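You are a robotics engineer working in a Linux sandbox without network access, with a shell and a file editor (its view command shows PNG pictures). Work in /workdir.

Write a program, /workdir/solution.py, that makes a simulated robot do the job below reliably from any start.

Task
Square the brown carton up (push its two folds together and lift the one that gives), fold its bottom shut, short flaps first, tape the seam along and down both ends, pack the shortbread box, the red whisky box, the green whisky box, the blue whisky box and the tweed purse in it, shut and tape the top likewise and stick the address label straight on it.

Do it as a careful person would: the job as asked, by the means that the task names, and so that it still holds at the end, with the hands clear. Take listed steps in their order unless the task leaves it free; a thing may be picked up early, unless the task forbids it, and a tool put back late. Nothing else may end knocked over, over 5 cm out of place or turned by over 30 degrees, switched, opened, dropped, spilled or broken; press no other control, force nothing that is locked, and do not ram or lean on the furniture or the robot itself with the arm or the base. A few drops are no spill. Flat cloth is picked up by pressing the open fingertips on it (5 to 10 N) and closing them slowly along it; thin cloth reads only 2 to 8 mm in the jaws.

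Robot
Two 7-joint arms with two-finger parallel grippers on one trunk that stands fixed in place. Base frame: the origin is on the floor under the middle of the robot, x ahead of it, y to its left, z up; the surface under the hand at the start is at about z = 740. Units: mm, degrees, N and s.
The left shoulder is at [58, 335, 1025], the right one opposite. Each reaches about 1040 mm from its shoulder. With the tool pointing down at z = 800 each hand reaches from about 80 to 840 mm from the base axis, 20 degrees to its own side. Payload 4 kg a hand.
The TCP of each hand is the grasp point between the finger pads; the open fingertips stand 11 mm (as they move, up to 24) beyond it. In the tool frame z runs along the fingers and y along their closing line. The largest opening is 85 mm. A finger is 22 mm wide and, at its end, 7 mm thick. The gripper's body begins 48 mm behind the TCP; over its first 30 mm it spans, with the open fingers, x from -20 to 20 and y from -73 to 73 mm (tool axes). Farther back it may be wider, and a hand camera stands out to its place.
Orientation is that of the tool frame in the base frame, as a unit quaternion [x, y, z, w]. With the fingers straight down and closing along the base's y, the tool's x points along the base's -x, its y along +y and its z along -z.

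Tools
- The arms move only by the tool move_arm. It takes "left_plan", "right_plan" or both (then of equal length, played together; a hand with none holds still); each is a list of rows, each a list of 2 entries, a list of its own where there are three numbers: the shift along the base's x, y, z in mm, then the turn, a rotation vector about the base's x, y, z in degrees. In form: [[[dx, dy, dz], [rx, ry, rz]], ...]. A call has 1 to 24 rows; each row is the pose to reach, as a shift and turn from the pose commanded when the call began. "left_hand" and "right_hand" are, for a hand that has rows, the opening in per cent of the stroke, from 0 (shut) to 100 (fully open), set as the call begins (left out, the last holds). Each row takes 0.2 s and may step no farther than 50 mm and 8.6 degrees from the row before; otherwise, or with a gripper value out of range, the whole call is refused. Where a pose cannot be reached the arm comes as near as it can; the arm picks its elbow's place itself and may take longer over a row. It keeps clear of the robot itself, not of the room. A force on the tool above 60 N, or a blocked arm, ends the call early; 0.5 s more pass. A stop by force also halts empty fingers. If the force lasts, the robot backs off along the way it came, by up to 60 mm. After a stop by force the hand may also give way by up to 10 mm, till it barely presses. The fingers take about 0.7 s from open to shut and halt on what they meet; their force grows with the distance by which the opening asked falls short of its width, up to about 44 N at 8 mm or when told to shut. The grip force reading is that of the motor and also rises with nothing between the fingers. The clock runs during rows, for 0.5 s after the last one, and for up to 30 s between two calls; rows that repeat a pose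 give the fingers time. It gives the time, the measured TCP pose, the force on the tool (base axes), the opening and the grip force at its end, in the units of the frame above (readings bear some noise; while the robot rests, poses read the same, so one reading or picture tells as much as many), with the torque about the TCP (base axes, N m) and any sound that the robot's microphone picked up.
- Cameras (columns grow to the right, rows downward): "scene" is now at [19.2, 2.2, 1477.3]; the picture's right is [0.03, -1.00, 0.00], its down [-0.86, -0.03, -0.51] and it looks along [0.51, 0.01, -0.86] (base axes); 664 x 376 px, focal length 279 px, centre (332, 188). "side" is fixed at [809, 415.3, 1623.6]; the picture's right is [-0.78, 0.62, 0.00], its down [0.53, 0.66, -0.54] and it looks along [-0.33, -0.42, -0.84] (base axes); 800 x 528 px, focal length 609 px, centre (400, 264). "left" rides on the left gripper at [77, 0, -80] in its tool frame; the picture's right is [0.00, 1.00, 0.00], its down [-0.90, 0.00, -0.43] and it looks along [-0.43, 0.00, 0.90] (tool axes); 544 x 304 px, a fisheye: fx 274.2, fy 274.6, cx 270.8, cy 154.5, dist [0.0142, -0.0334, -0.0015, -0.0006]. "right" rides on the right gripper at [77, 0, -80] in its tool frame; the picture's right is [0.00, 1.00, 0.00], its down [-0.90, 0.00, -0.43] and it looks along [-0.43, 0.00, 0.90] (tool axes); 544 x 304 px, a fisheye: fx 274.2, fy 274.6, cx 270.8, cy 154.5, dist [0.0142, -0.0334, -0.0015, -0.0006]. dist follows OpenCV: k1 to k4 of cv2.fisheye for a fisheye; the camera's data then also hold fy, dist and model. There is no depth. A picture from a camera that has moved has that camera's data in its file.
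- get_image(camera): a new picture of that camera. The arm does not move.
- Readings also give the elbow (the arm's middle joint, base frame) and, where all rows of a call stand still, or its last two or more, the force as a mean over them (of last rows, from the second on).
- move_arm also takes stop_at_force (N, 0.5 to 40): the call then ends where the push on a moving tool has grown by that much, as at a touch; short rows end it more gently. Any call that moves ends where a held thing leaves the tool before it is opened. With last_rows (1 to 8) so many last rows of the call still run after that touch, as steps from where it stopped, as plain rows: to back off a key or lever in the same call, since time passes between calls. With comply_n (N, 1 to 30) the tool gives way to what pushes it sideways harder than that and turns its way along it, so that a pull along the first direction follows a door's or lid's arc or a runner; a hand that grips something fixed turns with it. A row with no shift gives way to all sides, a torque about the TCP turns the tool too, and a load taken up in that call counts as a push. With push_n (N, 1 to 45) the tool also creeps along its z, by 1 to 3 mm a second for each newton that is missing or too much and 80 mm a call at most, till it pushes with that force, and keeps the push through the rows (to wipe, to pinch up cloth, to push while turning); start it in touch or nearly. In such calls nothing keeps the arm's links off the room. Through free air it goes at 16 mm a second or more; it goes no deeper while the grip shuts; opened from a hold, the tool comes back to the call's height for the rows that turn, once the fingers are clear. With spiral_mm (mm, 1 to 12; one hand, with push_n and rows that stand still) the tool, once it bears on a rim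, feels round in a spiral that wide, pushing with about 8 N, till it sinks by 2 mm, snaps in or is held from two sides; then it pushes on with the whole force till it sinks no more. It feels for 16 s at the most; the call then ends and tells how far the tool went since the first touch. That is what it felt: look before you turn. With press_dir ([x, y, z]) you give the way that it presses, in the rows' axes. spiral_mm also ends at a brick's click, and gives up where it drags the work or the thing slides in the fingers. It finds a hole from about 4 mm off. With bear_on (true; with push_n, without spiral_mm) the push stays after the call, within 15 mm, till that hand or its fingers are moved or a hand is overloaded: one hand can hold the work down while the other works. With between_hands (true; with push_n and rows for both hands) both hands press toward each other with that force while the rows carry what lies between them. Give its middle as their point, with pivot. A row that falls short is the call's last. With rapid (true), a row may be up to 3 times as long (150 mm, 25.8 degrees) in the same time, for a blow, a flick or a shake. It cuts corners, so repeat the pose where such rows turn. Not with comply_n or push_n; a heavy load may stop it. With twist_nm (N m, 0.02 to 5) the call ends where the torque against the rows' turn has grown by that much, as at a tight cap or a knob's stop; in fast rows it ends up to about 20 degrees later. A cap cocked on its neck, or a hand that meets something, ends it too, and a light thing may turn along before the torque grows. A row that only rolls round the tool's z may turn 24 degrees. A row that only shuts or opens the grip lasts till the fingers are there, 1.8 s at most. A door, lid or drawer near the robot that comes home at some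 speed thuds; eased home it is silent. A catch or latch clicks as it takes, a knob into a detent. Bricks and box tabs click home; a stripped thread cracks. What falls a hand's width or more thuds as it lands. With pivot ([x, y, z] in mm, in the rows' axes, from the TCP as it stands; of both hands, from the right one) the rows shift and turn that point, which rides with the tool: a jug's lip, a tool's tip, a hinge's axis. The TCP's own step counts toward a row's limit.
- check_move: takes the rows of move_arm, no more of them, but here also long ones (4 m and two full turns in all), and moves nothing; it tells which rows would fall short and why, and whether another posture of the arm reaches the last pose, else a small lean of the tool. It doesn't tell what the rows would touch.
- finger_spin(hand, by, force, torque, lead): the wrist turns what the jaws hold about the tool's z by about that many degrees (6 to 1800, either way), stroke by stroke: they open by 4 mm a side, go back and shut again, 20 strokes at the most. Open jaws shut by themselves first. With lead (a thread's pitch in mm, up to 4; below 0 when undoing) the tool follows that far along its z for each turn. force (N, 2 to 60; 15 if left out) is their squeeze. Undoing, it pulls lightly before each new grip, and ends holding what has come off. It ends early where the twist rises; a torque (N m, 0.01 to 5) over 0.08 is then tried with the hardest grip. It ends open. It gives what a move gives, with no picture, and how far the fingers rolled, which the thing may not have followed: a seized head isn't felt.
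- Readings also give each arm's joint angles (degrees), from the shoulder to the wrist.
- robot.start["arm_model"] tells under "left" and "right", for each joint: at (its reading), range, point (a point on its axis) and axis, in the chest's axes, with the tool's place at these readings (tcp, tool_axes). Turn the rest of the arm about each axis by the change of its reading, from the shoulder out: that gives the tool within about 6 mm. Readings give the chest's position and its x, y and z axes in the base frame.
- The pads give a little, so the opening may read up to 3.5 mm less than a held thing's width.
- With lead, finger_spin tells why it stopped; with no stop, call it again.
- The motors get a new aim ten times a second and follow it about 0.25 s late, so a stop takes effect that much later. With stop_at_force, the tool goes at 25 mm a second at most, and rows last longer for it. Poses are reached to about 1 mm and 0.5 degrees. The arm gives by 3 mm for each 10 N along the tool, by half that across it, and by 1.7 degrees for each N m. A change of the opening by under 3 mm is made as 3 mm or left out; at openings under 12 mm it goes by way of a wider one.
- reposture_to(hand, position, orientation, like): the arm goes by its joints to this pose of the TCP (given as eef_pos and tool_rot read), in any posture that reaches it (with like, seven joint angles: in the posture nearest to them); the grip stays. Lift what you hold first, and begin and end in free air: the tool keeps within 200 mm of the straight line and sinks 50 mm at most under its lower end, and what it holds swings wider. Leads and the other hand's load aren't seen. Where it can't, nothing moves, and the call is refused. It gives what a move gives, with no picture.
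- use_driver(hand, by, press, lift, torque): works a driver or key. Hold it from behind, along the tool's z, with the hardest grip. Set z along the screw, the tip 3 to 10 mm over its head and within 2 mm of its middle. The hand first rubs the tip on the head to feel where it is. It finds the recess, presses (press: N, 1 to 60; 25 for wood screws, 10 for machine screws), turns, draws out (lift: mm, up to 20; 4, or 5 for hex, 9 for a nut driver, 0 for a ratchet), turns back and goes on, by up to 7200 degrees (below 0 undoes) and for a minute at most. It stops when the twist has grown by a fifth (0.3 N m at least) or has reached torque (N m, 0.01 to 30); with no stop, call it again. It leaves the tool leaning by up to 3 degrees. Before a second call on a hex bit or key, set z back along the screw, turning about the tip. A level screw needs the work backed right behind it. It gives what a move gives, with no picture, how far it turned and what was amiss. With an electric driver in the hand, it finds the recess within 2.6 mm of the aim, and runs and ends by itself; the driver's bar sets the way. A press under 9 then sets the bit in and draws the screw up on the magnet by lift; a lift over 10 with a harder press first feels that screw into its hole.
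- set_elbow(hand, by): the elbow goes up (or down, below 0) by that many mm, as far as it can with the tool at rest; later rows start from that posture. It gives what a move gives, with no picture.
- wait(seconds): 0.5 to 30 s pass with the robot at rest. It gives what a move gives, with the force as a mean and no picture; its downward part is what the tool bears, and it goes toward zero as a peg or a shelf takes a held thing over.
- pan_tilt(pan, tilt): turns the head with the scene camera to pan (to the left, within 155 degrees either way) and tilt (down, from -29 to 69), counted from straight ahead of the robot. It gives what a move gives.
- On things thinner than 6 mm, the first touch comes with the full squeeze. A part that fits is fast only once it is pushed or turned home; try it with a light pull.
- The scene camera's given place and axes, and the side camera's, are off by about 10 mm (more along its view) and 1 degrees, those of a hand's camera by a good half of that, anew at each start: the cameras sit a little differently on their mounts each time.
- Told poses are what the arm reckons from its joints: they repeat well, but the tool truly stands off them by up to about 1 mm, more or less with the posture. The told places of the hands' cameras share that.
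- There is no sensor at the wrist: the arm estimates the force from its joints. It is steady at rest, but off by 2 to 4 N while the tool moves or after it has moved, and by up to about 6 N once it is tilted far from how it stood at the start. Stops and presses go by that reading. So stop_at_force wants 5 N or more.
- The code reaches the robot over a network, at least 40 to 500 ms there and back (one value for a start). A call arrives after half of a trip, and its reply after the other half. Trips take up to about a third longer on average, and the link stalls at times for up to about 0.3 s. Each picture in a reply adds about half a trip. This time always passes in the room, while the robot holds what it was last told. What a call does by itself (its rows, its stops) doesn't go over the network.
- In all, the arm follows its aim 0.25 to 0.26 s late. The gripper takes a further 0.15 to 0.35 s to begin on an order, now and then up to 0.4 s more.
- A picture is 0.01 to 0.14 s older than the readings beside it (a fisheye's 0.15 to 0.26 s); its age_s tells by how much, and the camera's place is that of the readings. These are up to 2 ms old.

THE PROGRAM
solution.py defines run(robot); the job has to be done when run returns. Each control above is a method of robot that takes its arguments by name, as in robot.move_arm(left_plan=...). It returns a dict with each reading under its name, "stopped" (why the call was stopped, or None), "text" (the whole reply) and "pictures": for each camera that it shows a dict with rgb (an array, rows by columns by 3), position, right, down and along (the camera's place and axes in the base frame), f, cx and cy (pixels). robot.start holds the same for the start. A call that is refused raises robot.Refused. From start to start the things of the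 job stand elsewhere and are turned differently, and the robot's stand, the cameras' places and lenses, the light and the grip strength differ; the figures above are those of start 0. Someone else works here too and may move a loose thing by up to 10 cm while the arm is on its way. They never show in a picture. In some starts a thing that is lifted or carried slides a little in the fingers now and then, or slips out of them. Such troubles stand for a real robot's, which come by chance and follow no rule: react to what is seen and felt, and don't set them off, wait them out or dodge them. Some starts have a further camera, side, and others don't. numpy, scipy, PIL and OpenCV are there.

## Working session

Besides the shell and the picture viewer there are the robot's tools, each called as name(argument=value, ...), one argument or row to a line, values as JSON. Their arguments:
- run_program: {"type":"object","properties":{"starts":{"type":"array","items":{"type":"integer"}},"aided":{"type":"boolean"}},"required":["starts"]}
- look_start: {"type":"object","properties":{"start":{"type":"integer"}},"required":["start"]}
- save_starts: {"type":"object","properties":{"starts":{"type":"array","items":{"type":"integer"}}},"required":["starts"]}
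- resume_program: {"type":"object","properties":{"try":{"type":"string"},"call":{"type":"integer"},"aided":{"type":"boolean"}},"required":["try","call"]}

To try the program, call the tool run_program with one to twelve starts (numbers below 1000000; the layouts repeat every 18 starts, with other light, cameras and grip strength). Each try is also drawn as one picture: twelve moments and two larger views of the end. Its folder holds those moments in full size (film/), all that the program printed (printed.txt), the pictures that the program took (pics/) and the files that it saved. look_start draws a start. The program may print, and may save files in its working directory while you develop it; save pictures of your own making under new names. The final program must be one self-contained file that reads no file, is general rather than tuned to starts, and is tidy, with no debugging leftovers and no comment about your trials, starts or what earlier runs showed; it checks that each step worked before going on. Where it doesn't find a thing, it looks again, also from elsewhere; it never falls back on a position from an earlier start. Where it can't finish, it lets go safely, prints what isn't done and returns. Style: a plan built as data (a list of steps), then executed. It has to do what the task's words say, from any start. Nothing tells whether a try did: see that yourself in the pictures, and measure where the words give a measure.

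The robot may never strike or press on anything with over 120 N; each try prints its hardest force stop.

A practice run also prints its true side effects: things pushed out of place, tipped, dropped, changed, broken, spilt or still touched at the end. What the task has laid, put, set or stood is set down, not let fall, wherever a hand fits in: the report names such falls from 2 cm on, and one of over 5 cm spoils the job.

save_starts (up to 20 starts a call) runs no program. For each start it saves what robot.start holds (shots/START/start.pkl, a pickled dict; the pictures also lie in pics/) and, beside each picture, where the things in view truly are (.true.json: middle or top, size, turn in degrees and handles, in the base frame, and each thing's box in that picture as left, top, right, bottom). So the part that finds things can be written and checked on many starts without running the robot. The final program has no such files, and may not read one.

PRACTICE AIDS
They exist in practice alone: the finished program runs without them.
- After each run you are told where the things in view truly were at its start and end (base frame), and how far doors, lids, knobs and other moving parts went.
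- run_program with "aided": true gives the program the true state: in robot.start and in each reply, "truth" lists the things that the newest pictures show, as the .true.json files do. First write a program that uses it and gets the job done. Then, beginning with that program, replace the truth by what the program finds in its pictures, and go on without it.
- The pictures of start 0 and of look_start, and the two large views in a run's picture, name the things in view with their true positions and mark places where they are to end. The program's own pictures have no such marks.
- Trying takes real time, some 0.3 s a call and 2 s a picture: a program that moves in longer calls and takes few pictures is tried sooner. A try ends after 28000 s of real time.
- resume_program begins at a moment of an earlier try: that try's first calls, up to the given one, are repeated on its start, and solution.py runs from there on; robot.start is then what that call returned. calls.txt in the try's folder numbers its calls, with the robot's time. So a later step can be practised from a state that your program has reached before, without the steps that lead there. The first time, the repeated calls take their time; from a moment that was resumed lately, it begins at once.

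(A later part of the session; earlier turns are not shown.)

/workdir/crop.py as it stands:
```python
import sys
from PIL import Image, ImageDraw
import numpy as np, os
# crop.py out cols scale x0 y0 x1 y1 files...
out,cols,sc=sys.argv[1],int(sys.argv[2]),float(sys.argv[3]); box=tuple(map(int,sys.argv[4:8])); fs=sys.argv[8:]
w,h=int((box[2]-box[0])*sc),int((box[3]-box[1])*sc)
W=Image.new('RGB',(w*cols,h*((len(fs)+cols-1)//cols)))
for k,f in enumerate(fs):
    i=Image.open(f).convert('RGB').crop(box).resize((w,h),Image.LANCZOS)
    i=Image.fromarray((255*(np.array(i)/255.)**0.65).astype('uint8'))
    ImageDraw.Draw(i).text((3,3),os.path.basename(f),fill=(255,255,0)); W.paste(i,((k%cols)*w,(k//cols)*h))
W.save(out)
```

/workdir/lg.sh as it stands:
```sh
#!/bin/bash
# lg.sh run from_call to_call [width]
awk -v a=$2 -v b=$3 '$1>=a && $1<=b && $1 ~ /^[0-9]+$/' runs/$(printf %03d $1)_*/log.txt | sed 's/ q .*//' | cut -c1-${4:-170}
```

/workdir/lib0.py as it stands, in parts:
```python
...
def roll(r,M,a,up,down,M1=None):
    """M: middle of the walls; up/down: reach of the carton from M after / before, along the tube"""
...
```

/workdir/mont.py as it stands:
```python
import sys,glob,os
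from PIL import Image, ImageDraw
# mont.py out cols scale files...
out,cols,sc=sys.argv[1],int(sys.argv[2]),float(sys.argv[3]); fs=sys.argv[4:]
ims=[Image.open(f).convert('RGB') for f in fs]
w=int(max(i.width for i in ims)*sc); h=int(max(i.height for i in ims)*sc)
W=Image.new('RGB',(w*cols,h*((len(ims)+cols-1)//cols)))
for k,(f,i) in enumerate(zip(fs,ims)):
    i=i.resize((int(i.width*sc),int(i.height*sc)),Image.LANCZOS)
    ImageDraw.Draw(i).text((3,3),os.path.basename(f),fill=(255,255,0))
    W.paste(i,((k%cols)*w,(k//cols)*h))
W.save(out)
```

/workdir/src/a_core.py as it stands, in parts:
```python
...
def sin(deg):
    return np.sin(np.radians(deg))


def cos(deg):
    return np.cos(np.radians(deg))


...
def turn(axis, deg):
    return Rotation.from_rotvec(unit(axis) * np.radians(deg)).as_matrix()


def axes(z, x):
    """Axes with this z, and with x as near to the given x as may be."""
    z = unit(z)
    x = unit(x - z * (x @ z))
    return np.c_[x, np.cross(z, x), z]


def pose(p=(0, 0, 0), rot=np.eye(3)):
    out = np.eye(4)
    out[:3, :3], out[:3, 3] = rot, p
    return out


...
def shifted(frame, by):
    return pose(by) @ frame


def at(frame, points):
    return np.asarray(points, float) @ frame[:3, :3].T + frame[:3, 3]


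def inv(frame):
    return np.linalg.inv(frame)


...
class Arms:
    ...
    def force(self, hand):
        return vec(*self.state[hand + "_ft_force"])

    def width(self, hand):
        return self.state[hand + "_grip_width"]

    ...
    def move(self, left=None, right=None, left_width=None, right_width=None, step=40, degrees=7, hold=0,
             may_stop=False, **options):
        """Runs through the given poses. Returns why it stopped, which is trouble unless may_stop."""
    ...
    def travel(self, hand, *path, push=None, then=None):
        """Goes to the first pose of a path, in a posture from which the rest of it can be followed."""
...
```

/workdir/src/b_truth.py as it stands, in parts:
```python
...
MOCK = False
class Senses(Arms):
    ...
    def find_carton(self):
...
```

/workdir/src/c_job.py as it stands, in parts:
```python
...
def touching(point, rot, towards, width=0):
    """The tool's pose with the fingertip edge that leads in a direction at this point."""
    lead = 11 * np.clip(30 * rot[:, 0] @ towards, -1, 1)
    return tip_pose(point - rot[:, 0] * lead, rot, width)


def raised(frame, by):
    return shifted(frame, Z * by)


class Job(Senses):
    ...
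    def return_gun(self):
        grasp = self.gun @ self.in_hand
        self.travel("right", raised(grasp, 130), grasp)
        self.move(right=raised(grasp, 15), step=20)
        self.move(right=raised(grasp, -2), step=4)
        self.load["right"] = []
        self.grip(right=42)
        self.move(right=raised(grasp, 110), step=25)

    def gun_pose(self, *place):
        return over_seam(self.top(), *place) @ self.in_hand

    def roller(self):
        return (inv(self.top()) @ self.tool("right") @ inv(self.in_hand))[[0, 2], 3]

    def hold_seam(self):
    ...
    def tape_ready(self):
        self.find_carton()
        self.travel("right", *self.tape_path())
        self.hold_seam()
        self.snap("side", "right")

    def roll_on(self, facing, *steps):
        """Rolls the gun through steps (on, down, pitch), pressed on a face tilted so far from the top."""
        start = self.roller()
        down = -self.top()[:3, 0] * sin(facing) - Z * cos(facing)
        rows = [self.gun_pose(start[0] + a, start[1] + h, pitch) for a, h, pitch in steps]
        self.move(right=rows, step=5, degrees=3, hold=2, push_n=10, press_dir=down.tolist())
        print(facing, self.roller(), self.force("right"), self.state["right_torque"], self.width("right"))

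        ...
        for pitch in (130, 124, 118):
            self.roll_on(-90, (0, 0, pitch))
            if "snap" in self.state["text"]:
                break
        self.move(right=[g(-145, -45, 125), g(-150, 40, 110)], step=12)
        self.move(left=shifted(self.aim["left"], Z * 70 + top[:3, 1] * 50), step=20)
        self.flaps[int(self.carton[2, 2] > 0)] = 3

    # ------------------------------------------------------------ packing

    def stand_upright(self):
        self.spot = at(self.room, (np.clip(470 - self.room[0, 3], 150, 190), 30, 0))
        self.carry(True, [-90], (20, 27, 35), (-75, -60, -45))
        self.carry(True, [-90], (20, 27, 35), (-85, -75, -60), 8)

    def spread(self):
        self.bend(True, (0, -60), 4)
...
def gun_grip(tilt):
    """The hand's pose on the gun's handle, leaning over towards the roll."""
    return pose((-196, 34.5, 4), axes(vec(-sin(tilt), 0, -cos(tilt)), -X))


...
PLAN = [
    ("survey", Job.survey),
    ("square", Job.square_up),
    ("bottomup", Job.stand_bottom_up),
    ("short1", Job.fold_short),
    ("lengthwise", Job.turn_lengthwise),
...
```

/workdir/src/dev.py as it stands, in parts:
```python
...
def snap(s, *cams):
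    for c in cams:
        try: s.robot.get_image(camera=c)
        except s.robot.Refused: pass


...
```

```bash
cd /workdir && ./lg.sh 44 300 380 220 | sed 's/Bw89 //; s/Lw91 //; s/Rw91 //';  P=runs/044_start0/pics; python crop.py v/m.png 4 0.9 200 30 700 480 $P/*_side.png
```

```text
300 l513,149,980 F0,0,-1 w85 r476,107,898 F-3,-2,4 w0 Bt57 C[564,185,792]y-51t90 Ft-20 Lt88 Rt87 
301 l513,149,980 F0,0,-1 w85 r484,114,879 F-3,-2,8 w0 Bt80 C[565,186,792]y-51t90 Ft-20 Lt89 Rt89 
302 l513,149,980 F1,1,0 w0 r484,114,878 F-2,-2,7 w0 Bt81 C[565,186,792]y-51t90 Ft-20 Lt89 Rt89 
303 l513,149,980 F0,1,0 w0 r485,115,870 F-1,-2,14 w0 Bt90 C[565,186,792]y-51t90 Ft-20 Lt90 Rt90 
304 l620,237,962 F0,-1,-1 w0 r485,115,870 F-1,-3,16 w0 Bt90 C[565,186,792]y-51t90 Ft-20 Lt90 Rt90 
305 l525,158,876 F5,4,6 w0 r485,115,870 F-1,-3,15 w0 Bt90 C[565,186,792]y-51t90 Ft84 Lt90 Rt90 
306 l524,158,870 F2,2,12 w0 r485,115,870 F-1,-3,15 w0 Bt90 C[565,186,792]y-51t90 Ft90 Lt90 Rt90 
309 l554,182,966 F0,0,-1 w0 r450,86,963 F1,1,-1 w0 Bt52 C[565,186,792]y-51t90 Ft52 Lt88 Rt88 
311 l554,182,966 F0,0,-1 w0 r450,86,964 F0,0,-1 w42 Bt52 C[565,186,792]y-51t90 Ft52 Lt88 Rt88 
312 l554,182,966 F0,0,-1 w0 r744,36,1135 F3,-2,0 w42 Bt52 C[565,186,792]y-51t90 Ft52 Lt88 Rt88 
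313 l554,182,966 F-1,0,-1 w0 r620,22,1082 F2,0,3 w42 Bt52 C[565,186,792]y-51t90 Ft52 Lt88 Rt88 
314 l554,182,966 F-1,0,-1 w0 r430,-368,873 F0,2,0 w42 Bt52 C[565,186,792]y-51t90 Ft52 G[487,-360,769]y-9t0 Lt88 Rt88 
315 l554,182,966 F-1,-1,-1 w0 r430,-369,772 F1,1,2 w42 Bt52 C[565,186,792]y-51t90 Ft52 G[487,-360,769]y-9t0 Lt88 Rt88 
316 l554,182,966 F0,-1,-1 w0 r430,-369,773 F1,1,3 w22 Bt52 C[565,186,792]y-51t90 Ft52 G[487,-360,769]y-9t0 Lt88 Rt88 
317 l554,182,965 F-1,-1,-1 w0 r430,-368,923 F0,1,-3 w22 Bt52 C[565,186,792]y-51t90 Ft52 G[489,-360,911]y-9t8 Lt88 Rt88 
319 l554,182,965 F-1,-1,-3 w0 r441,-196,1087 F1,-1,-4 w22 Bt52 C[565,186,792]y-51t90 Ft52 G[500,-188,1100]y-8t43 Lt88 Rt88 
320 l554,182,965 F-1,0,-2 w0 r600,-143,1009 F1,0,-3 w22 Bt52 C[565,186,792]y-51t90 Ft52 G[599,-126,950]y118t95 Lt88 Rt88 
321 l554,182,966 F0,0,-1 w70 r600,-143,1009 F1,0,-3 w22 Bt52 C[565,186,792]y-51t90 Ft52 G[599,-126,950]y118t95 Lt88 Rt88 
322 l457,199,946 F2,0,0 w70 r600,-143,1009 F2,-2,-3 w22 Bt52 C[565,186,792]y-51t90 Ft52 G[599,-126,950]y118t95 Lt88 Rt88 
323 l456,198,870 F1,0,10 w72 r600,-143,1009 F2,-2,-4 w22 Bt80 C[565,186,792]y-51t90 Ft80 G[599,-126,950]y118t95 Lt89 Rt89 
324 l457,198,861 F1,2,14 w72 r600,-143,1009 F2,-2,-3 w22 Bt90 C[565,186,792]y-51t90 Ft90 G[599,-126,950]y118t95 Lt90 
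328 l457,198,861 F-1,3,18 w72 r689,-96,920 F2,-2,-1 w22 Bt90 C[565,186,792]y-51t90 Ft90 G[681,-69,865]y121t94 Lt90 
329 l457,198,861 F-1,3,18 w72 r680,-85,920 F4,-4,-2 w22 Bt90 C[565,186,792]y-51t90 Ft90 G[672,-59,865]y121t94 Lt90 
330 l457,198,861 F-1,4,18 w72 r678,-83,920 F6,-7,-1 w22 Bt90 C[565,186,792]y-51t90 Ft90 G[671,-57,865]y120t95 Lt90 
331 l457,198,861 F-1,4,18 w72 r679,-82,965 F7,-6,-3 w22 Bt90 C[565,186,792]y-51t90 Ft90 G[671,-57,910]y121t94 Lt90 
332 l457,198,861 F-1,4,18 w72 r644,-39,1032 F2,-3,-3 w22 Bt90 C[565,186,792]y-51t90 Ft90 G[645,-25,972]y118t95 Lt90 
333 l457,198,861 F-2,3,19 w72 r624,-14,1046 F4,-4,-2 w22 Bt90 C[565,186,792]y-51t90 Ft90 G[633,-9,985]y109t95 Lt90 
335 l457,198,861 F-1,3,18 w72 r625,-16,1040 F4,-5,6 w22 Bt90 C[565,186,792]y-51t90 Ft90 G[635,-11,980]y108t96 Lt90 
336 l457,198,861 F-1,3,18 w72 r553,74,1051 F3,-4,8 w22 Bt90 C[565,186,792]y-51t90 Ft90 G[567,73,991]y93t95 Lt90 
337 l457,198,861 F-1,3,18 w72 r532,99,1053 F4,-3,7 w22 Bt90 C[565,186,792]y-51t90 Ft90 G[547,95,994]y84t95 Lt90 
338 l456,199,880 F1,3,-2 w70 r532,100,1055 F4,-3,3 w22 Bt88 C[565,186,792]y-51t90 Ft89 G[547,96,995]y86t95 Lt90 Rt90 ['stopped in row 2 (left hand): the held thing left the tool']
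339 l457,198,886 F0,0,-2 w70 r532,100,1054 F4,-2,3 w22 Bt88 C[565,186,792]y-51t90 Ft89 G[548,97,995]y85t95 Lt90 Rt90 
340 l559,182,874 F2,1,1 w0 r532,99,1054 F4,-1,2 w22 Bt88 C[565,186,792]y-51t90 Ft89 G[548,96,995]y85t95 Lt90 Rt90 
341 l558,182,865 F-4,1,19 w0 r532,99,1054 F4,-1,0 w22 Bt88 C[565,186,792]y-51t90 Ft90 G[547,96,994]y84t95 Lt90 Rt90 
342 l558,182,865 F-3,1,18 w0 r457,191,1059 F5,-4,6 w22 Bt53 C[565,186,792]y-51t90 Ft90 G[481,179,1004]y-13t96 Lt90 Rt90 
343 l558,182,865 F-3,1,18 w0 r416,242,1057 F4,-4,7 w22 Bt53 C[565,186,792]y-51t90 Ft90 G[446,220,1007]y-36t95 Lt90 Rt90 
345 l558,182,865 F-3,1,18 w0 r361,310,1029 F3,-2,-2 w22 Bt53 C[565,186,792]y-51t90 Ft90 G[400,278,993]y-43t94 Lt90 Rt90 
346 l558,182,865 F-3,0,18 w0 r339,336,989 F1,0,-1 w22 Bt53 C[565,186,792]y-51t90 Ft90 G[382,300,965]y-44t93 Lt90 Rt90 
348 l559,181,865 F-1,0,16 w0 r345,327,988 F-3,5,-1 w23 Bt53 C[566,186,792]y-50t90 Ft90 G[387,292,960]y-43t93 Lt90 Rt90 
349 l559,180,865 F0,-1,17 w0 r351,323,942 F-5,4,1 w26 Bt53 C[566,185,792]y-50t90 Ft90 G[393,288,910]y-43t93 Lt90 Rt90 
350 l561,179,865 F1,-4,18 w0 r370,298,972 F-4,5,2 w26 Bt53 C[568,184,792]y-50t90 Ft90 G[406,268,930]y-42t94 Lt90 Rt90 
351 l561,179,865 F1,-4,18 w0 r382,285,984 F-6,5,4 w26 Bt53 C[568,184,792]y-50t90 Ft90 G[415,259,937]y-40t94 Lt90 Rt90 
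352 l561,179,865 F1,-4,18 w0 r391,272,992 F-6,6,7 w26 Bt53 C[568,184,792]y-50t90 Ft90 G[421,250,941]y-36t94 Lt90 Rt90 
353 l561,179,865 F1,-3,18 w0 r394,273,1076 F2,-1,-2 w22 Bt53 C[568,184,792]y-50t90 Ft90 G[423,249,1028]y-42t93 Lt90 Rt90 
354 l597,212,924 F0,-2,-2 w0 r394,273,1076 F3,-2,-2 w22 Bt52 C[568,184,792]y-50t90 Ft52 G[424,249,1027]y-42t93 Lt88 Rt88 
356 l597,212,924 F0,-1,-2 w0 r545,60,1195 F3,-1,-3 w22 Bt52 C[568,184,792]y-50t90 Ft52 G[543,107,1156]y95t81 Lt88 Rt88 
357 l597,212,924 F-1,-1,-2 w0 r430,-369,903 F1,1,-4 w22 Bt52 C[568,184,792]y-50t90 Ft52 G[491,-361,892]y-9t6 Lt88 Rt88 
358 l597,212,924 F0,-1,-2 w0 r430,-369,788 F-1,1,-2 w22 Bt52 C[568,184,792]y-50t90 Ft52 G[490,-361,779]y-9t4 Lt88 Rt88 
359 l597,213,924 F0,-1,-2 w0 r430,-369,774 F-1,0,6 w22 Bt52 C[568,184,792]y-50t90 Ft52 G[490,-361,769]y-9t0 Lt88 Rt88 
360 l597,212,924 F0,-1,-2 w0 r430,-369,774 F0,1,2 w42 Bt52 C[568,184,792]y-50t90 Ft52 G[490,-361,769]y-9t0 Lt88 Rt88 
361 l598,213,924 F0,0,-2 w0 r430,-368,880 F1,0,-1 w42 Bt52 C[568,184,792]y-50t90 Ft52 G[490,-361,769]y-9t0 Lt88 Rt88 
```

View /workdir/v/m.png

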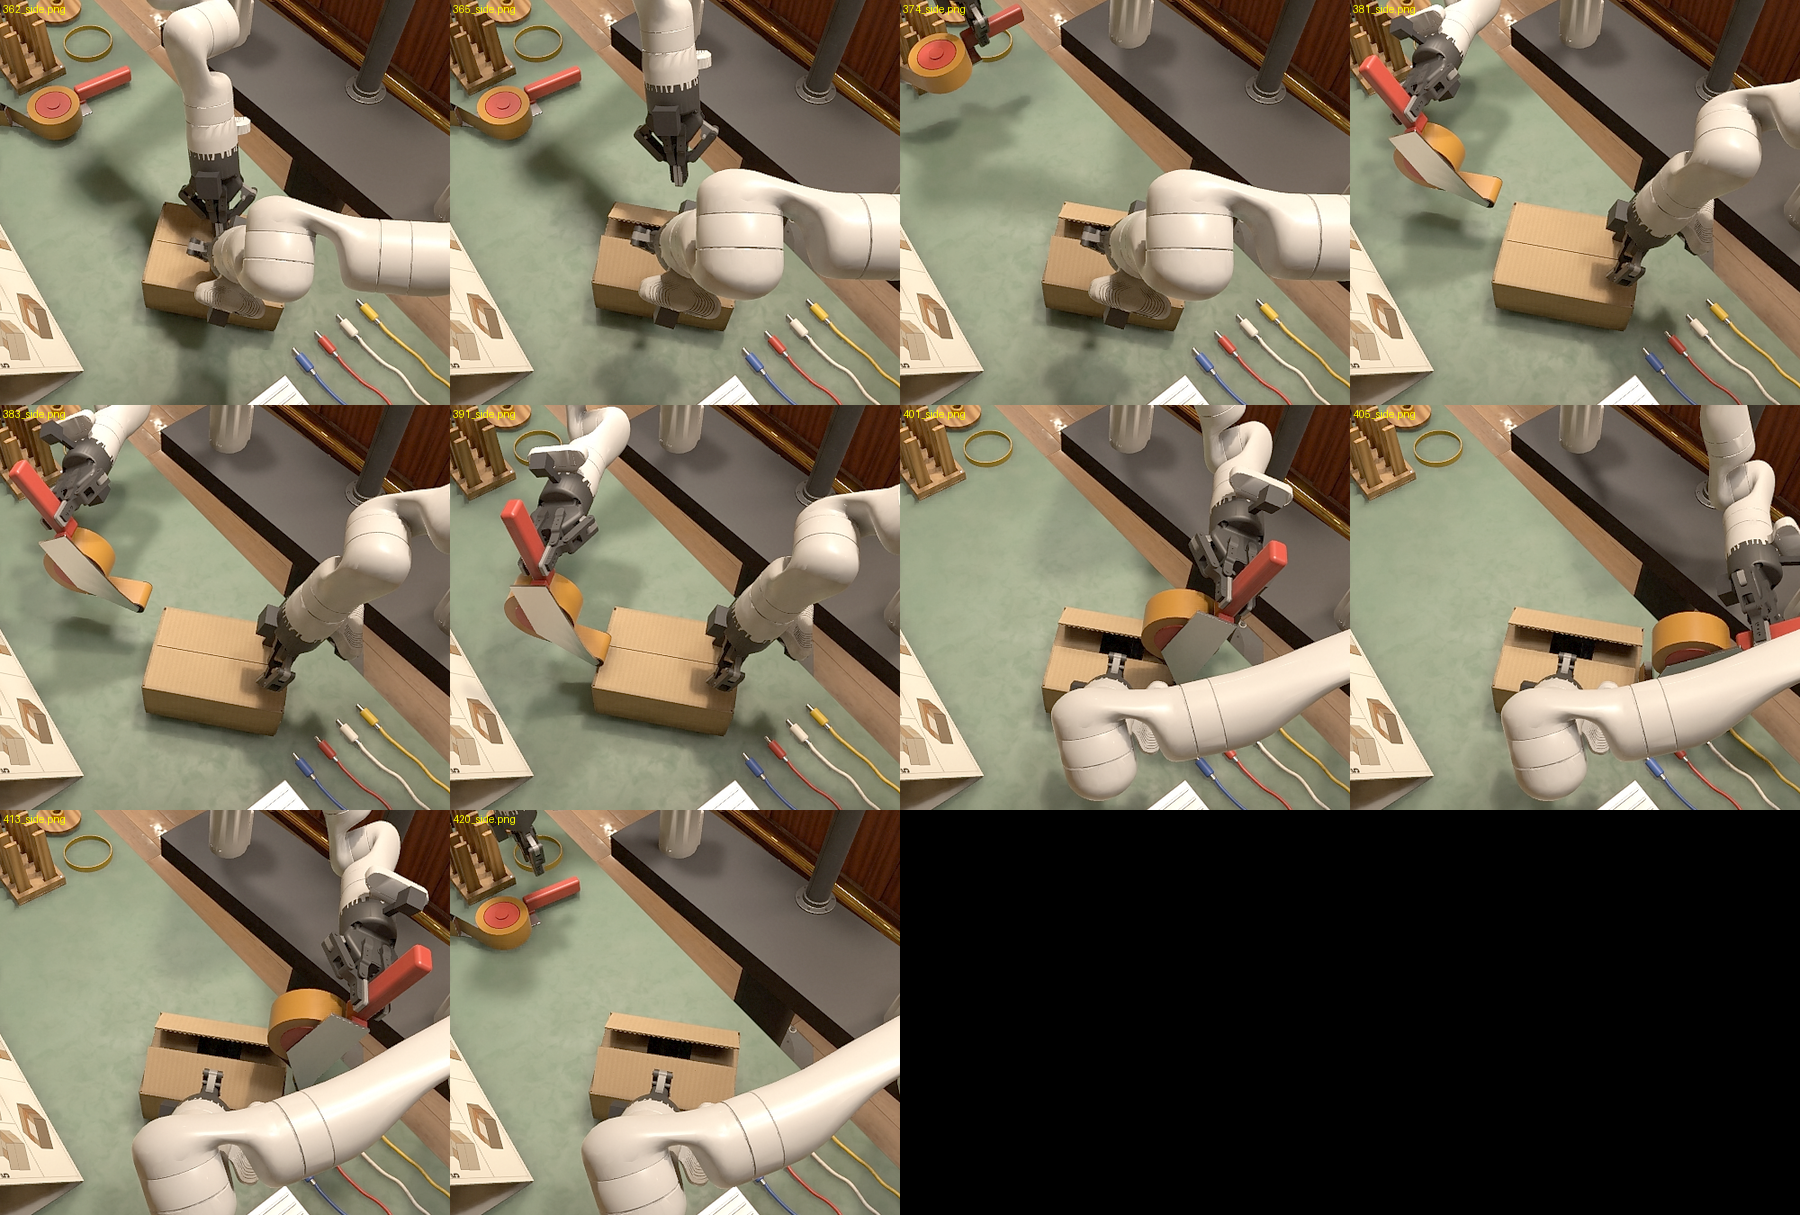

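```bash
cd /workdir && ./lg.sh 40 100 140 260 | sed 's/Bw[0-9]* //; s/Lw[0-9]* //; s/Rw[0-9]* //; s/^\([0-9]*\) l[^ ]* F[^ ]* w[0-9]*/\1/'; grep -a '^-\?[0-9]* \[' runs/040_start0/printed.txt | cut -c1-150;  P=runs/044_start0/pics; python crop.py v/m.png 2 3 200 100 480 380 $P/383_side.png $P/391_side.png
```

```text
107 r707,45,993 F3,-4,-2 w22 Bb90 C[404,94,866]y-174t90 Fb90 G[683,49,940]y-175t91 Lb90 Rb90 
108 r693,44,993 F5,-3,-2 w22 Bb90 C[404,94,866]y-174t90 Fb90 G[669,47,940]y-175t91 Lb90 Rb90 ['heard: rip']
109 r690,42,995 F9,-2,-1 w22 Bb90 C[404,93,867]y-174t90 Fb90 G[667,46,941]y-175t91 Lb90 Rb90 
110 r688,42,1039 F12,-2,-2 w22 Bb90 C[402,93,868]y-174t90 Fb90 G[665,45,986]y-175t90 Lb90 Rb90 ['heard: rip']
111 r635,40,1105 F4,-2,-2 w22 Bb90 C[404,93,866]y-174t90 Fb90 G[627,44,1048]y-175t91 Lb90 Rb90 ['heard: rip']
112 r604,34,1117 F4,-2,-2 w22 Bb90 C[404,93,866]y-174t90 Fb90 G[606,40,1059]y-178t91 Lb90 Rb90 
114 r604,34,1111 F4,-2,6 w22 Bb90 C[404,93,866]y-174t90 Fb90 G[605,40,1054]y-177t91 Lb90 Rb90 
115 r488,22,1122 F4,-3,8 w22 Bb90 C[404,93,866]y-174t90 Fb90 G[498,27,1065]y-175t90 Lb90 Rb90 ['heard: rip, rip, rip']
116 r458,19,1123 F3,-1,5 w22 Bb90 C[404,93,866]y-174t90 Fb90 G[470,25,1067]y-177t90 Lb90 Rb90 ['heard: rip']
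117 r458,18,1123 F2,-2,-1 w22 Bb90 C[404,93,866]y-174t90 Fb90 G[469,24,1066]y-176t90 Lb90 Rb90 ['stopped in row 2 (left hand): the held thing left the tool']
118 r458,18,1123 F2,-2,-2 w22 Bb90 C[404,93,866]y-174t90 Fb90 G[470,24,1066]y-177t90 Lb90 Rb90 
119 r458,19,1123 F3,-3,-2 w22 Bb90 C[404,93,866]y-174t90 Fb90 G[470,25,1067]y-177t90 Lb90 Rb90 
120 r458,18,1123 F2,-3,-2 w22 Bb90 C[404,92,866]y-174t90 Fb90 G[469,24,1067]y-177t90 Lb90 Rb90 
121 r340,6,1130 F4,-1,5 w22 Bb90 C[404,92,866]y-174t90 Fb90 G[364,13,1077]y8t90 Lb90 Rb90 ['heard: rip, rip, rip, rip']
122 r276,0,1127 F4,-4,7 w22 Bb90 C[404,92,866]y-174t90 Fb90 G[310,8,1081]y7t90 Lb90 Rb90 ['heard: rip']
124 r188,-9,1100 F3,-1,-1 w22 Bb90 C[404,92,866]y-174t90 Fb90 G[235,0,1067]y6t90 Lb90 Rb90 
125 r156,-13,1060 F1,-1,-1 w22 Bb90 C[404,92,866]y-174t90 Fb90 G[209,-3,1039]y6t90 Lb90 Rb90 
127 r167,-12,1061 F-6,-2,-2 w22 Bb90 C[405,92,866]y-174t90 Fb90 G[219,-2,1037]y6t90 Lb90 Rb90 ['heard: rip']
128 r172,-12,1020 F-8,-2,1 w24 Bb90 C[407,92,866]y-173t90 Fb90 G[223,0,995]y8t90 Lb90 Rb90 ['heard: rip']
132 r187,-10,1030 F-6,-3,-2 w24 Bb90 C[407,92,866]y-173t90 Fb90 G[235,1,1001]y7t89 Lb90 Rb90 
133 r200,-9,1040 F-7,-5,-1 w24 Bb90 C[407,92,866]y-173t90 Fb90 G[246,2,1006]y7t90 Lb90 Rb90 ['heard: snap']
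134 r213,-7,1049 F-7,-2,0 w24 Bb90 C[407,92,866]y-173t90 Fb90 G[256,3,1011]y8t90 Lb90 Rb90 
135 r227,-5,1058 F-7,-5,3 w23 Bb90 C[407,92,866]y-173t90 Fb90 G[266,5,1017]y8t90 Lb90 Rb90 
136 r233,-6,1132 F2,-2,-2 w22 Bb90 C[407,92,866]y-173t90 Fb90 G[268,2,1087]y7t91 Lb90 Rb90 
108 ['heard: rip']
90 [125.1 -49.9] [ 8.9 -2.4 -0.9] [-0.34, -1.12, 0.4] 22.0
110 ['heard: rip']
90 [121.3  -3.9] [11.5 -2.2 -2.4] [-0.1, -1.68, 0.54] 22.4
111 ['heard: rip']
0 [106.6  12.7] [ 3.8 -1.8  5.9] [-0.45, -0.07, 0.46] 22.0
115 ['heard: rip, rip, rip']
116 ['heard: rip']
0 [-5.4 11.5] [ 3.3 -1.4  5. ] [-0.27, -0.08, 0.29] 22.0
117 ['stopped in row 2 (left hand): the held thing left the tool']
121 ['heard: rip, rip, rip, rip']
122 ['heard: rip']
0 [-105.9   11.6] [ 3.8 -3.5  7.2] [-0.22, -0.83, 0.2] 22.0
127 ['heard: rip']
-90 [-121.5  -12. ] [-6.5 -2.4 -2.2] [-0.53, 0.83, -0.09] 22.4
128 ['heard: rip']
-90 [-112.9  -50.5] [-7.6 -2.5  0.7] [-0.83, 1.16, 0.25] 23.6
-90 [-111.1  -50.4] [-6.1 -3.2 -1.9] [-0.63, 0.91, -0.02] 23.6
133 ['heard: snap']
-90 [-112.9  -50.4] [-7.3 -5.2 -1.4] [-0.81, 0.78, -0.61] 23.6
-90 [-115.   -49.6] [-7.3 -2.4 -0.3] [-0.7, 0.93, -0.32] 23.6
-90 [-118.7  -47.5] [-6.6 -4.8  2.7] [-0.74, 0.76, -0.06] 23.2
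```

View /workdir/v/m.png

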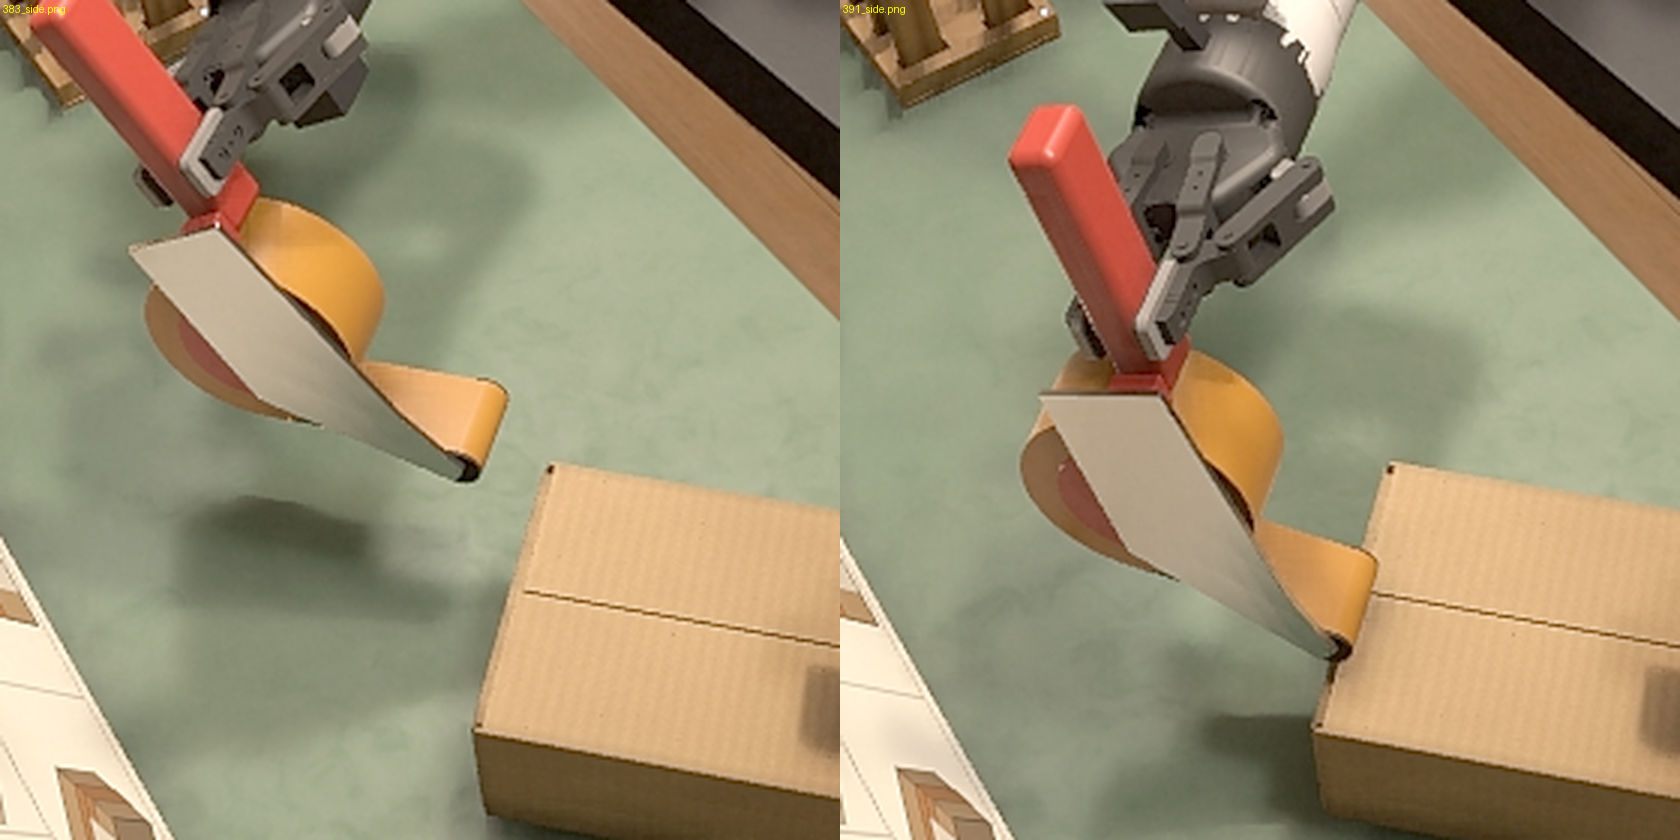

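```bash
cd /workdir && ls runs/044_start0/pics/*right.png runs/03[6-9]*/pics/*right.png runs/040*/pics/*right.png; python mont.py v/m.png 2 1.4 runs/044_start0/pics/*right.png $(ls runs/03[6-9]*/pics/*right.png | head -3)
```

```text
runs/036_start0/pics/120_right.png
runs/037_start0/pics/122_right.png
runs/037_start0/pics/125_right.png
runs/038_start0/pics/122_right.png
runs/038_start0/pics/125_right.png
runs/038_start0/pics/144_right.png
runs/040_start0/pics/169_right.png
runs/044_start0/pics/382_right.png
```

View /workdir/v/m.png

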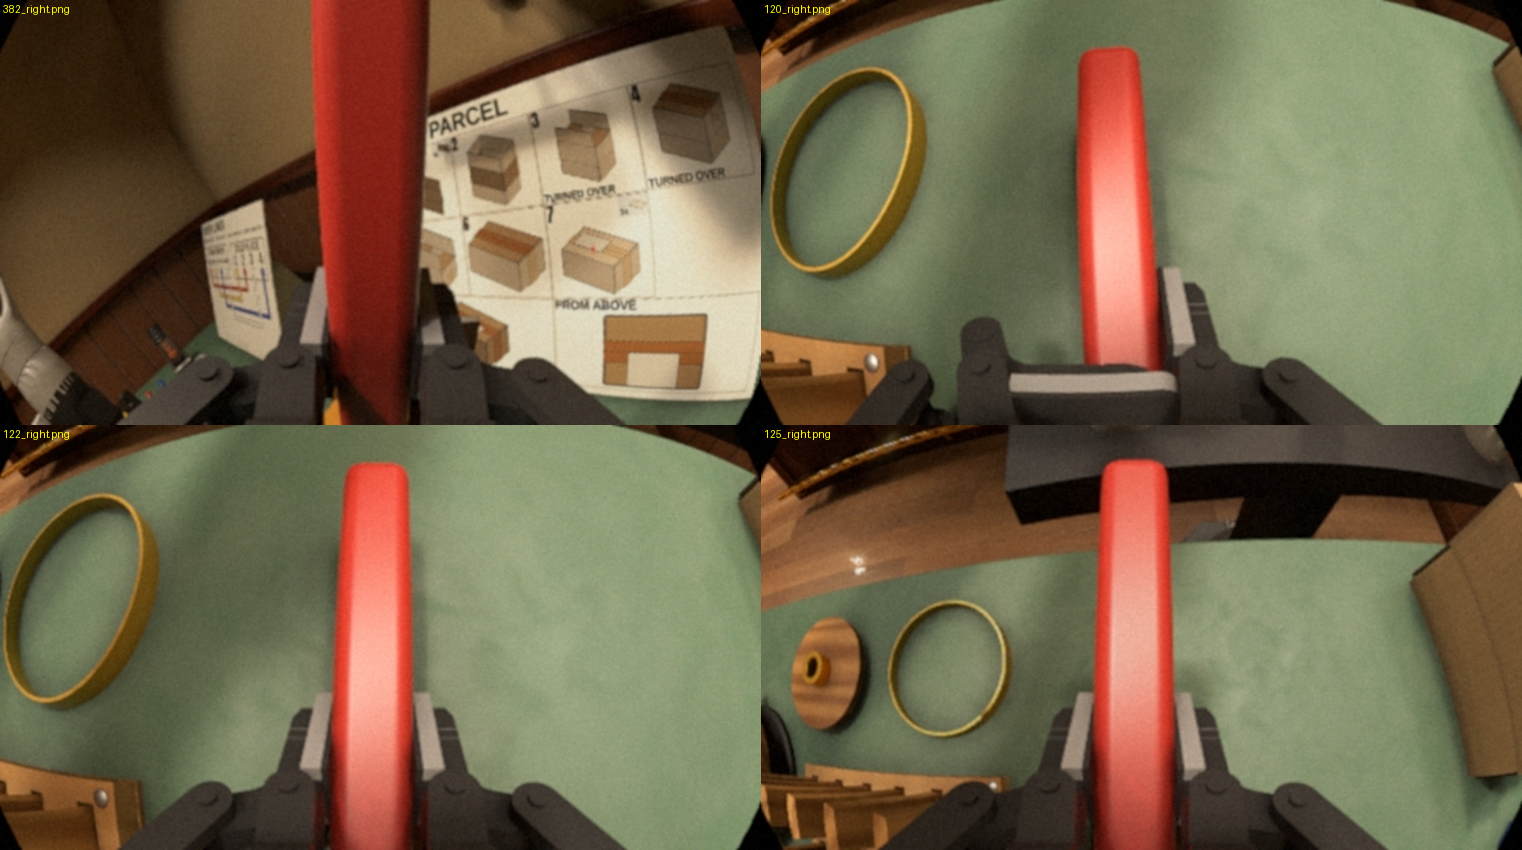

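```bash
cd /workdir
cat >> src/b_truth.py <<'E'

    def find_held_gun(self):
        g = [t for t in self.state.get("truth", []) if "gun" in t["name"]]
        if not g or MOCK: return
        now = self.tool("right") @ inv(self.in_hand)
        tool = self.tool("right")
        def err(p):
            f = tool @ inv(pose((p[1], 0, p[2])) @ self.in_hand @ pose(rot=turn(Y, p[0])))
            return np.r_[at(f, (-142, 51, 0)) - g[0]["centre"], 5 * (np.degrees(np.arccos(f[2, 2])) - g[0]["tilt"])]
        r = optimize.least_squares(err, [0., 0, 0]); p = r.x
        print("held gun", p, r.fun)
        self.in_hand = pose((p[1], 0, p[2])) @ self.in_hand @ pose(rot=turn(Y, p[0]))
E
python - <<'E'
s=open('/workdir/src/c_job.py').read()
s=s.replace('''        self.hold_seam()
        self.snap("side", "right")
''','''        self.hold_seam()
        self.snap("scene")
        self.find_held_gun()
''')
s=s.replace('''        grasp = self.gun @ self.in_hand
        self.travel("right", raised(grasp, 130), grasp)''','''        grasp = self.gun @ self.in_hand
        self.travel("right", raised(grasp, 100), grasp)''')
open('/workdir/src/c_job.py','w').write(s)
E
python mk.py '44:ready2' flaps=t gun=1 stop=back2
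```

```text
resume 044_start0 317
```

resume_program(
  try="044_start0",
  call=317,
  aided=true,
)

```text
start 0: the program ran to its end; ended at 909 s after 35 calls; force stops 0; side effects: tape gun is still touched; picture: runs/045_start0/film.png
truly, at the start (base frame, mm): brown carton middle [483.0, -17.0, 742.0], turned -86.0 degrees; shortbread box middle [566.0, 215.0, 758.0], turned -105.0 degrees; brown carton inside top [439.0, -21.0, 818.0], turned -86.0 degrees; whisky box middle [333.0, 197.0, 758.0], turned 94.0 degrees; whisky box middle [403.0, 183.0, 758.0], turned -85.0 degrees; whisky box middle [678.0, 57.0, 758.0], turned -149.0 degrees; tweed purse middle [722.0, 212.0, 752.0], turned 54.0 degrees; address label middle [710.0, -386.0, 815.0], turned -101.0 degrees; brown carton back bottom flap middle [406.0, -173.0, 751.0], turned to 0.0 degrees (shut 90.0, open 0.0); brown carton back wall middle [495.0, -167.0, 751.0], turned to 178.0 degrees (shut 90.0, open 0.0); blue connector middle [495.0, 341.0, 748.0], turned 176.0 degrees; red connector middle [445.0, 344.0, 748.0], turned 176.0 degrees; white connector middle [395.0, 347.0, 748.0], turned 176.0 degrees; brown carton back top flap middle [583.0, -160.0, 751.0], turned to 0.0 degrees (shut 90.0, open 0.0); yellow connector middle [348.0, 350.0, 748.0], turned 176.0 degrees; red tape gun middle [486.0, -361.0, 769.0], turned -9.0 degrees
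truly, at the end (base frame, mm): brown carton middle [567.0, 185.0, 792.0], turned -50.0 degrees; shortbread box middle [456.0, 196.0, 765.0], turned 41.0 degrees; brown carton inside top [508.0, 136.0, 748.0], turned -50.0 degrees; whisky box middle [497.0, 148.0, 761.0], turned -140.0 degrees; whisky box middle [533.0, 106.0, 765.0], turned -140.0 degrees; whisky box middle [484.0, 162.0, 799.0], turned 41.0 degrees; tweed purse middle [526.0, 112.0, 795.0], turned -140.0 degrees; address label middle [710.0, -386.0, 815.0], turned -101.0 degrees; red tape gun middle [419.0, 246.0, 1031.0], turned -53.0 degrees; brown carton front top flap middle [537.0, 160.0, 843.0], turned to 90.3 degrees (shut 90.0, open 0.0); brown carton right top flap middle [555.0, 80.0, 839.0], turned to 90.0 degrees (shut 90.0, open 0.0); brown carton left top flap middle [459.0, 193.0, 839.0], turned to 90.0 degrees (shut 90.0, open 0.0); brown carton back top flap middle [476.0, 113.0, 843.0], turned to 90.2 degrees (shut 90.0, open 0.0); brown carton front bottom flap middle [537.0, 160.0, 742.0], turned to 90.0 degrees (shut 90.0, open 0.0); brown carton right wall middle [578.0, 51.0, 792.0], turned to 90.9 degrees (shut 90.0, open 0.0); brown carton left wall middle [435.0, 222.0, 792.0], turned to 90.9 degrees (shut 90.0, open 0.0)
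truly, parts that move: brown carton back bottom flap turns from 90 (shut) to 0 (open) degrees: 0 at the start, 0 to 90.1 on the way, 90 at the end; brown carton back wall turns from 90 (shut) to 0 (open) degrees: 178 at the start, 89.1 to 178 on the way, 89.1 at the end; brown carton back top flap turns from 90 (shut) to 0 (open) degrees: 0 at the start, -27.5 to 90.3 on the way, 90.2 at the end; brown carton front top flap turns from 90 (shut) to 0 (open) degrees: -20.3 at the start, -20.3 to 90.3 on the way, 90.3 at the end; brown carton front bottom flap turns from 90 (shut) to 0 (open) degrees: 90.1 at the start, 90 to 90.1 on the way, 90 at the end; brown carton left top flap turns from 90 (shut) to 0 (open) degrees: 0.7 at the start, 0.7 to 90.9 on the way, 90 at the end; brown carton right top flap turns from 90 (shut) to 0 (open) degrees: 0.1 at the start, 0.1 to 94 on the way, 90 at the end; brown carton left wall turns from 90 (shut) to 0 (open) degrees: 90.9 at the start, 90.9 to 90.9 on the way, 90.9 at the end
== ready2 from call 317 t=819.5
carton off [0. 0.] 0.0
held gun [-5.9 -4.   0.6] [-0.5  0.6  0.4  0. ]
== tape2 from call 326 t=841.8
carton off [0. 0.] 0.0
329 ['heard: rip']
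90 [123.2 -52.5] [ 6.8 -6.4 -1.7] [-0.71, -0.8, 0.71] 22.0
330 ['heard: rip']
90 [122.1  -7. ] [ 7.4 -6.9 -3.7] [-0.68, -0.8, 0.36] 22.0
331 ['heard: rip']
0 [93. 10.] [ 2.1 -2.9  5.5] [0.42, 0.27, 0.67] 22.0
335 ['heard: rip, rip, rip, rip']
336 ['heard: rip']
0 [-4.2  9.8] [ 4.8 -3.9  6.8] [0.24, 0.01, 0.84] 22.0
337 ['stopped in row 2 (left hand): the held thing left the tool']
341 ['heard: rip, rip, rip, rip']
342 ['heard: rip']
0 [-106.3    9.4] [ 4.4 -3.5  5.1] [0.07, -0.46, 0.7] 22.0
347 ['heard: rip, rip']
-90 [-120.4  -18.3] [-2.8  4.1 -2.2] [0.86, 0.74, 0.52] 22.8
348 ['heard: rip, snap, rip']
-90 [-101.   -49.5] [-3.6  3.7 -0.1] [0.91, 1.29, 0.5] 26.0
349 ['heard: snap']
-90 [-103.5  -44.9] [-3.9  5.   1.8] [0.85, 0.66, 0.59] 26.0
== back2 from call 352 t=908.5
```

```bash
cd /workdir && python - <<'E'
s=open('/workdir/src/c_job.py').read()
old=s[s.index('    def roll_on('):s.index('    # ------------------------------------------------------------ packing')]
new='''    def roll(self, *places, **options):
        """Takes the roller slowly through places (along, height, pitch)."""
        self.move(right=[self.gun_pose(*p) for p in places], step=5, degrees=3, **options)
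        print(places[-1], self.roller(), self.force("right"), self.state["right_torque"], self.width("right"))

    def roll_pressed(self, towards, *places):
        self.roll(*places, hold=2 if len(places) > 1 else 7, push_n=10, press_dir=towards.tolist())

    def roll_clear(self, *places):
        self.roll(*places, hold=1)
        self.aim["right"] = self.tool("right")

    def tape(self):
        self.find_carton()
        top = self.top()
        self.move(right=self.gun_pose(150, -20, 52, 30), step=30)
        self.roll_clear((140, -50, 48))
        self.roll((127, -50, 48))
        self.roll_pressed(-top[:3, 0], (127, -50, 48))
        wall = self.roller()[0]
        self.roll_clear((wall, -2, 48), (wall + 3, 14, 48), (wall + 3, 25, 52))
        self.roll((wall - 7, 23, 66), (wall - 14, 18, 75))
        self.roll_pressed(-Z, (wall - 14, 18, 75))
        height = self.roller()[1]
        self.roll_pressed(-Z, (wall - 45, height, 80), (-5, height, 85))
        self.hold_flap()
        height = self.roller()[1]
        self.roll_pressed(-Z, (-70, height, 95), (wall - 230, height, 108))
        self.snap("side")
        wall, height = wall - 247, self.roller()[1] - 12
        self.roll_clear((wall - 6, height + 12, 112), (wall - 8, height + 8, 128), (wall - 7, height - 2, 144))
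        self.roll((wall - 7, height - 4, 146), (wall + 10, height - 6, 146))
        self.roll((wall + 13, height - 50, 146))
        for pitch in (130, 124, 118):
            self.roll((wall + 11, height - 50, pitch), hold=2)
            if "snap" in self.state["text"]:
                break
        self.move(right=[self.gun_pose(-145, -45, 125), self.gun_pose(-150, 40, 110)], step=12)
        self.move(left=shifted(self.aim["left"], Z * 70 + top[:3, 1] * 50), step=20)
        self.flaps[int(self.carton[2, 2] > 0)] = 3

    def hold_flap(self):
        top = self.top()
        hold = touching(at(top, (0, 55, 0)), axes(-top[:3, 1] * sin(35) - Z * cos(35), -top[:3, 0]), -Z)
        self.move(left=raised(self.aim["left"], 25), step=15)
        self.move(left=[shifted(self.aim["left"], top[:3, 1] * 90), shifted(hold, top[:3, 1] * 20 + Z * 25),
                        raised(hold, 8)], left_width=0)
        self.move(left=raised(hold, 3), hold=6, push_n=18, press_dir=[0, 0, -1], bear_on=True)

'''
s=s.replace(old,new)
s=s.replace("return pose((-196, 34.5, 4), axes(","return pose((-175 - 0.58 * tilt, 34.5, 4), axes(")
open('/workdir/src/c_job.py','w').write(s)
E
python mk.py '44:gun2' flaps=t gun=1 'snap=["side","scene"]'
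```

```text
resume 044_start0 309
```

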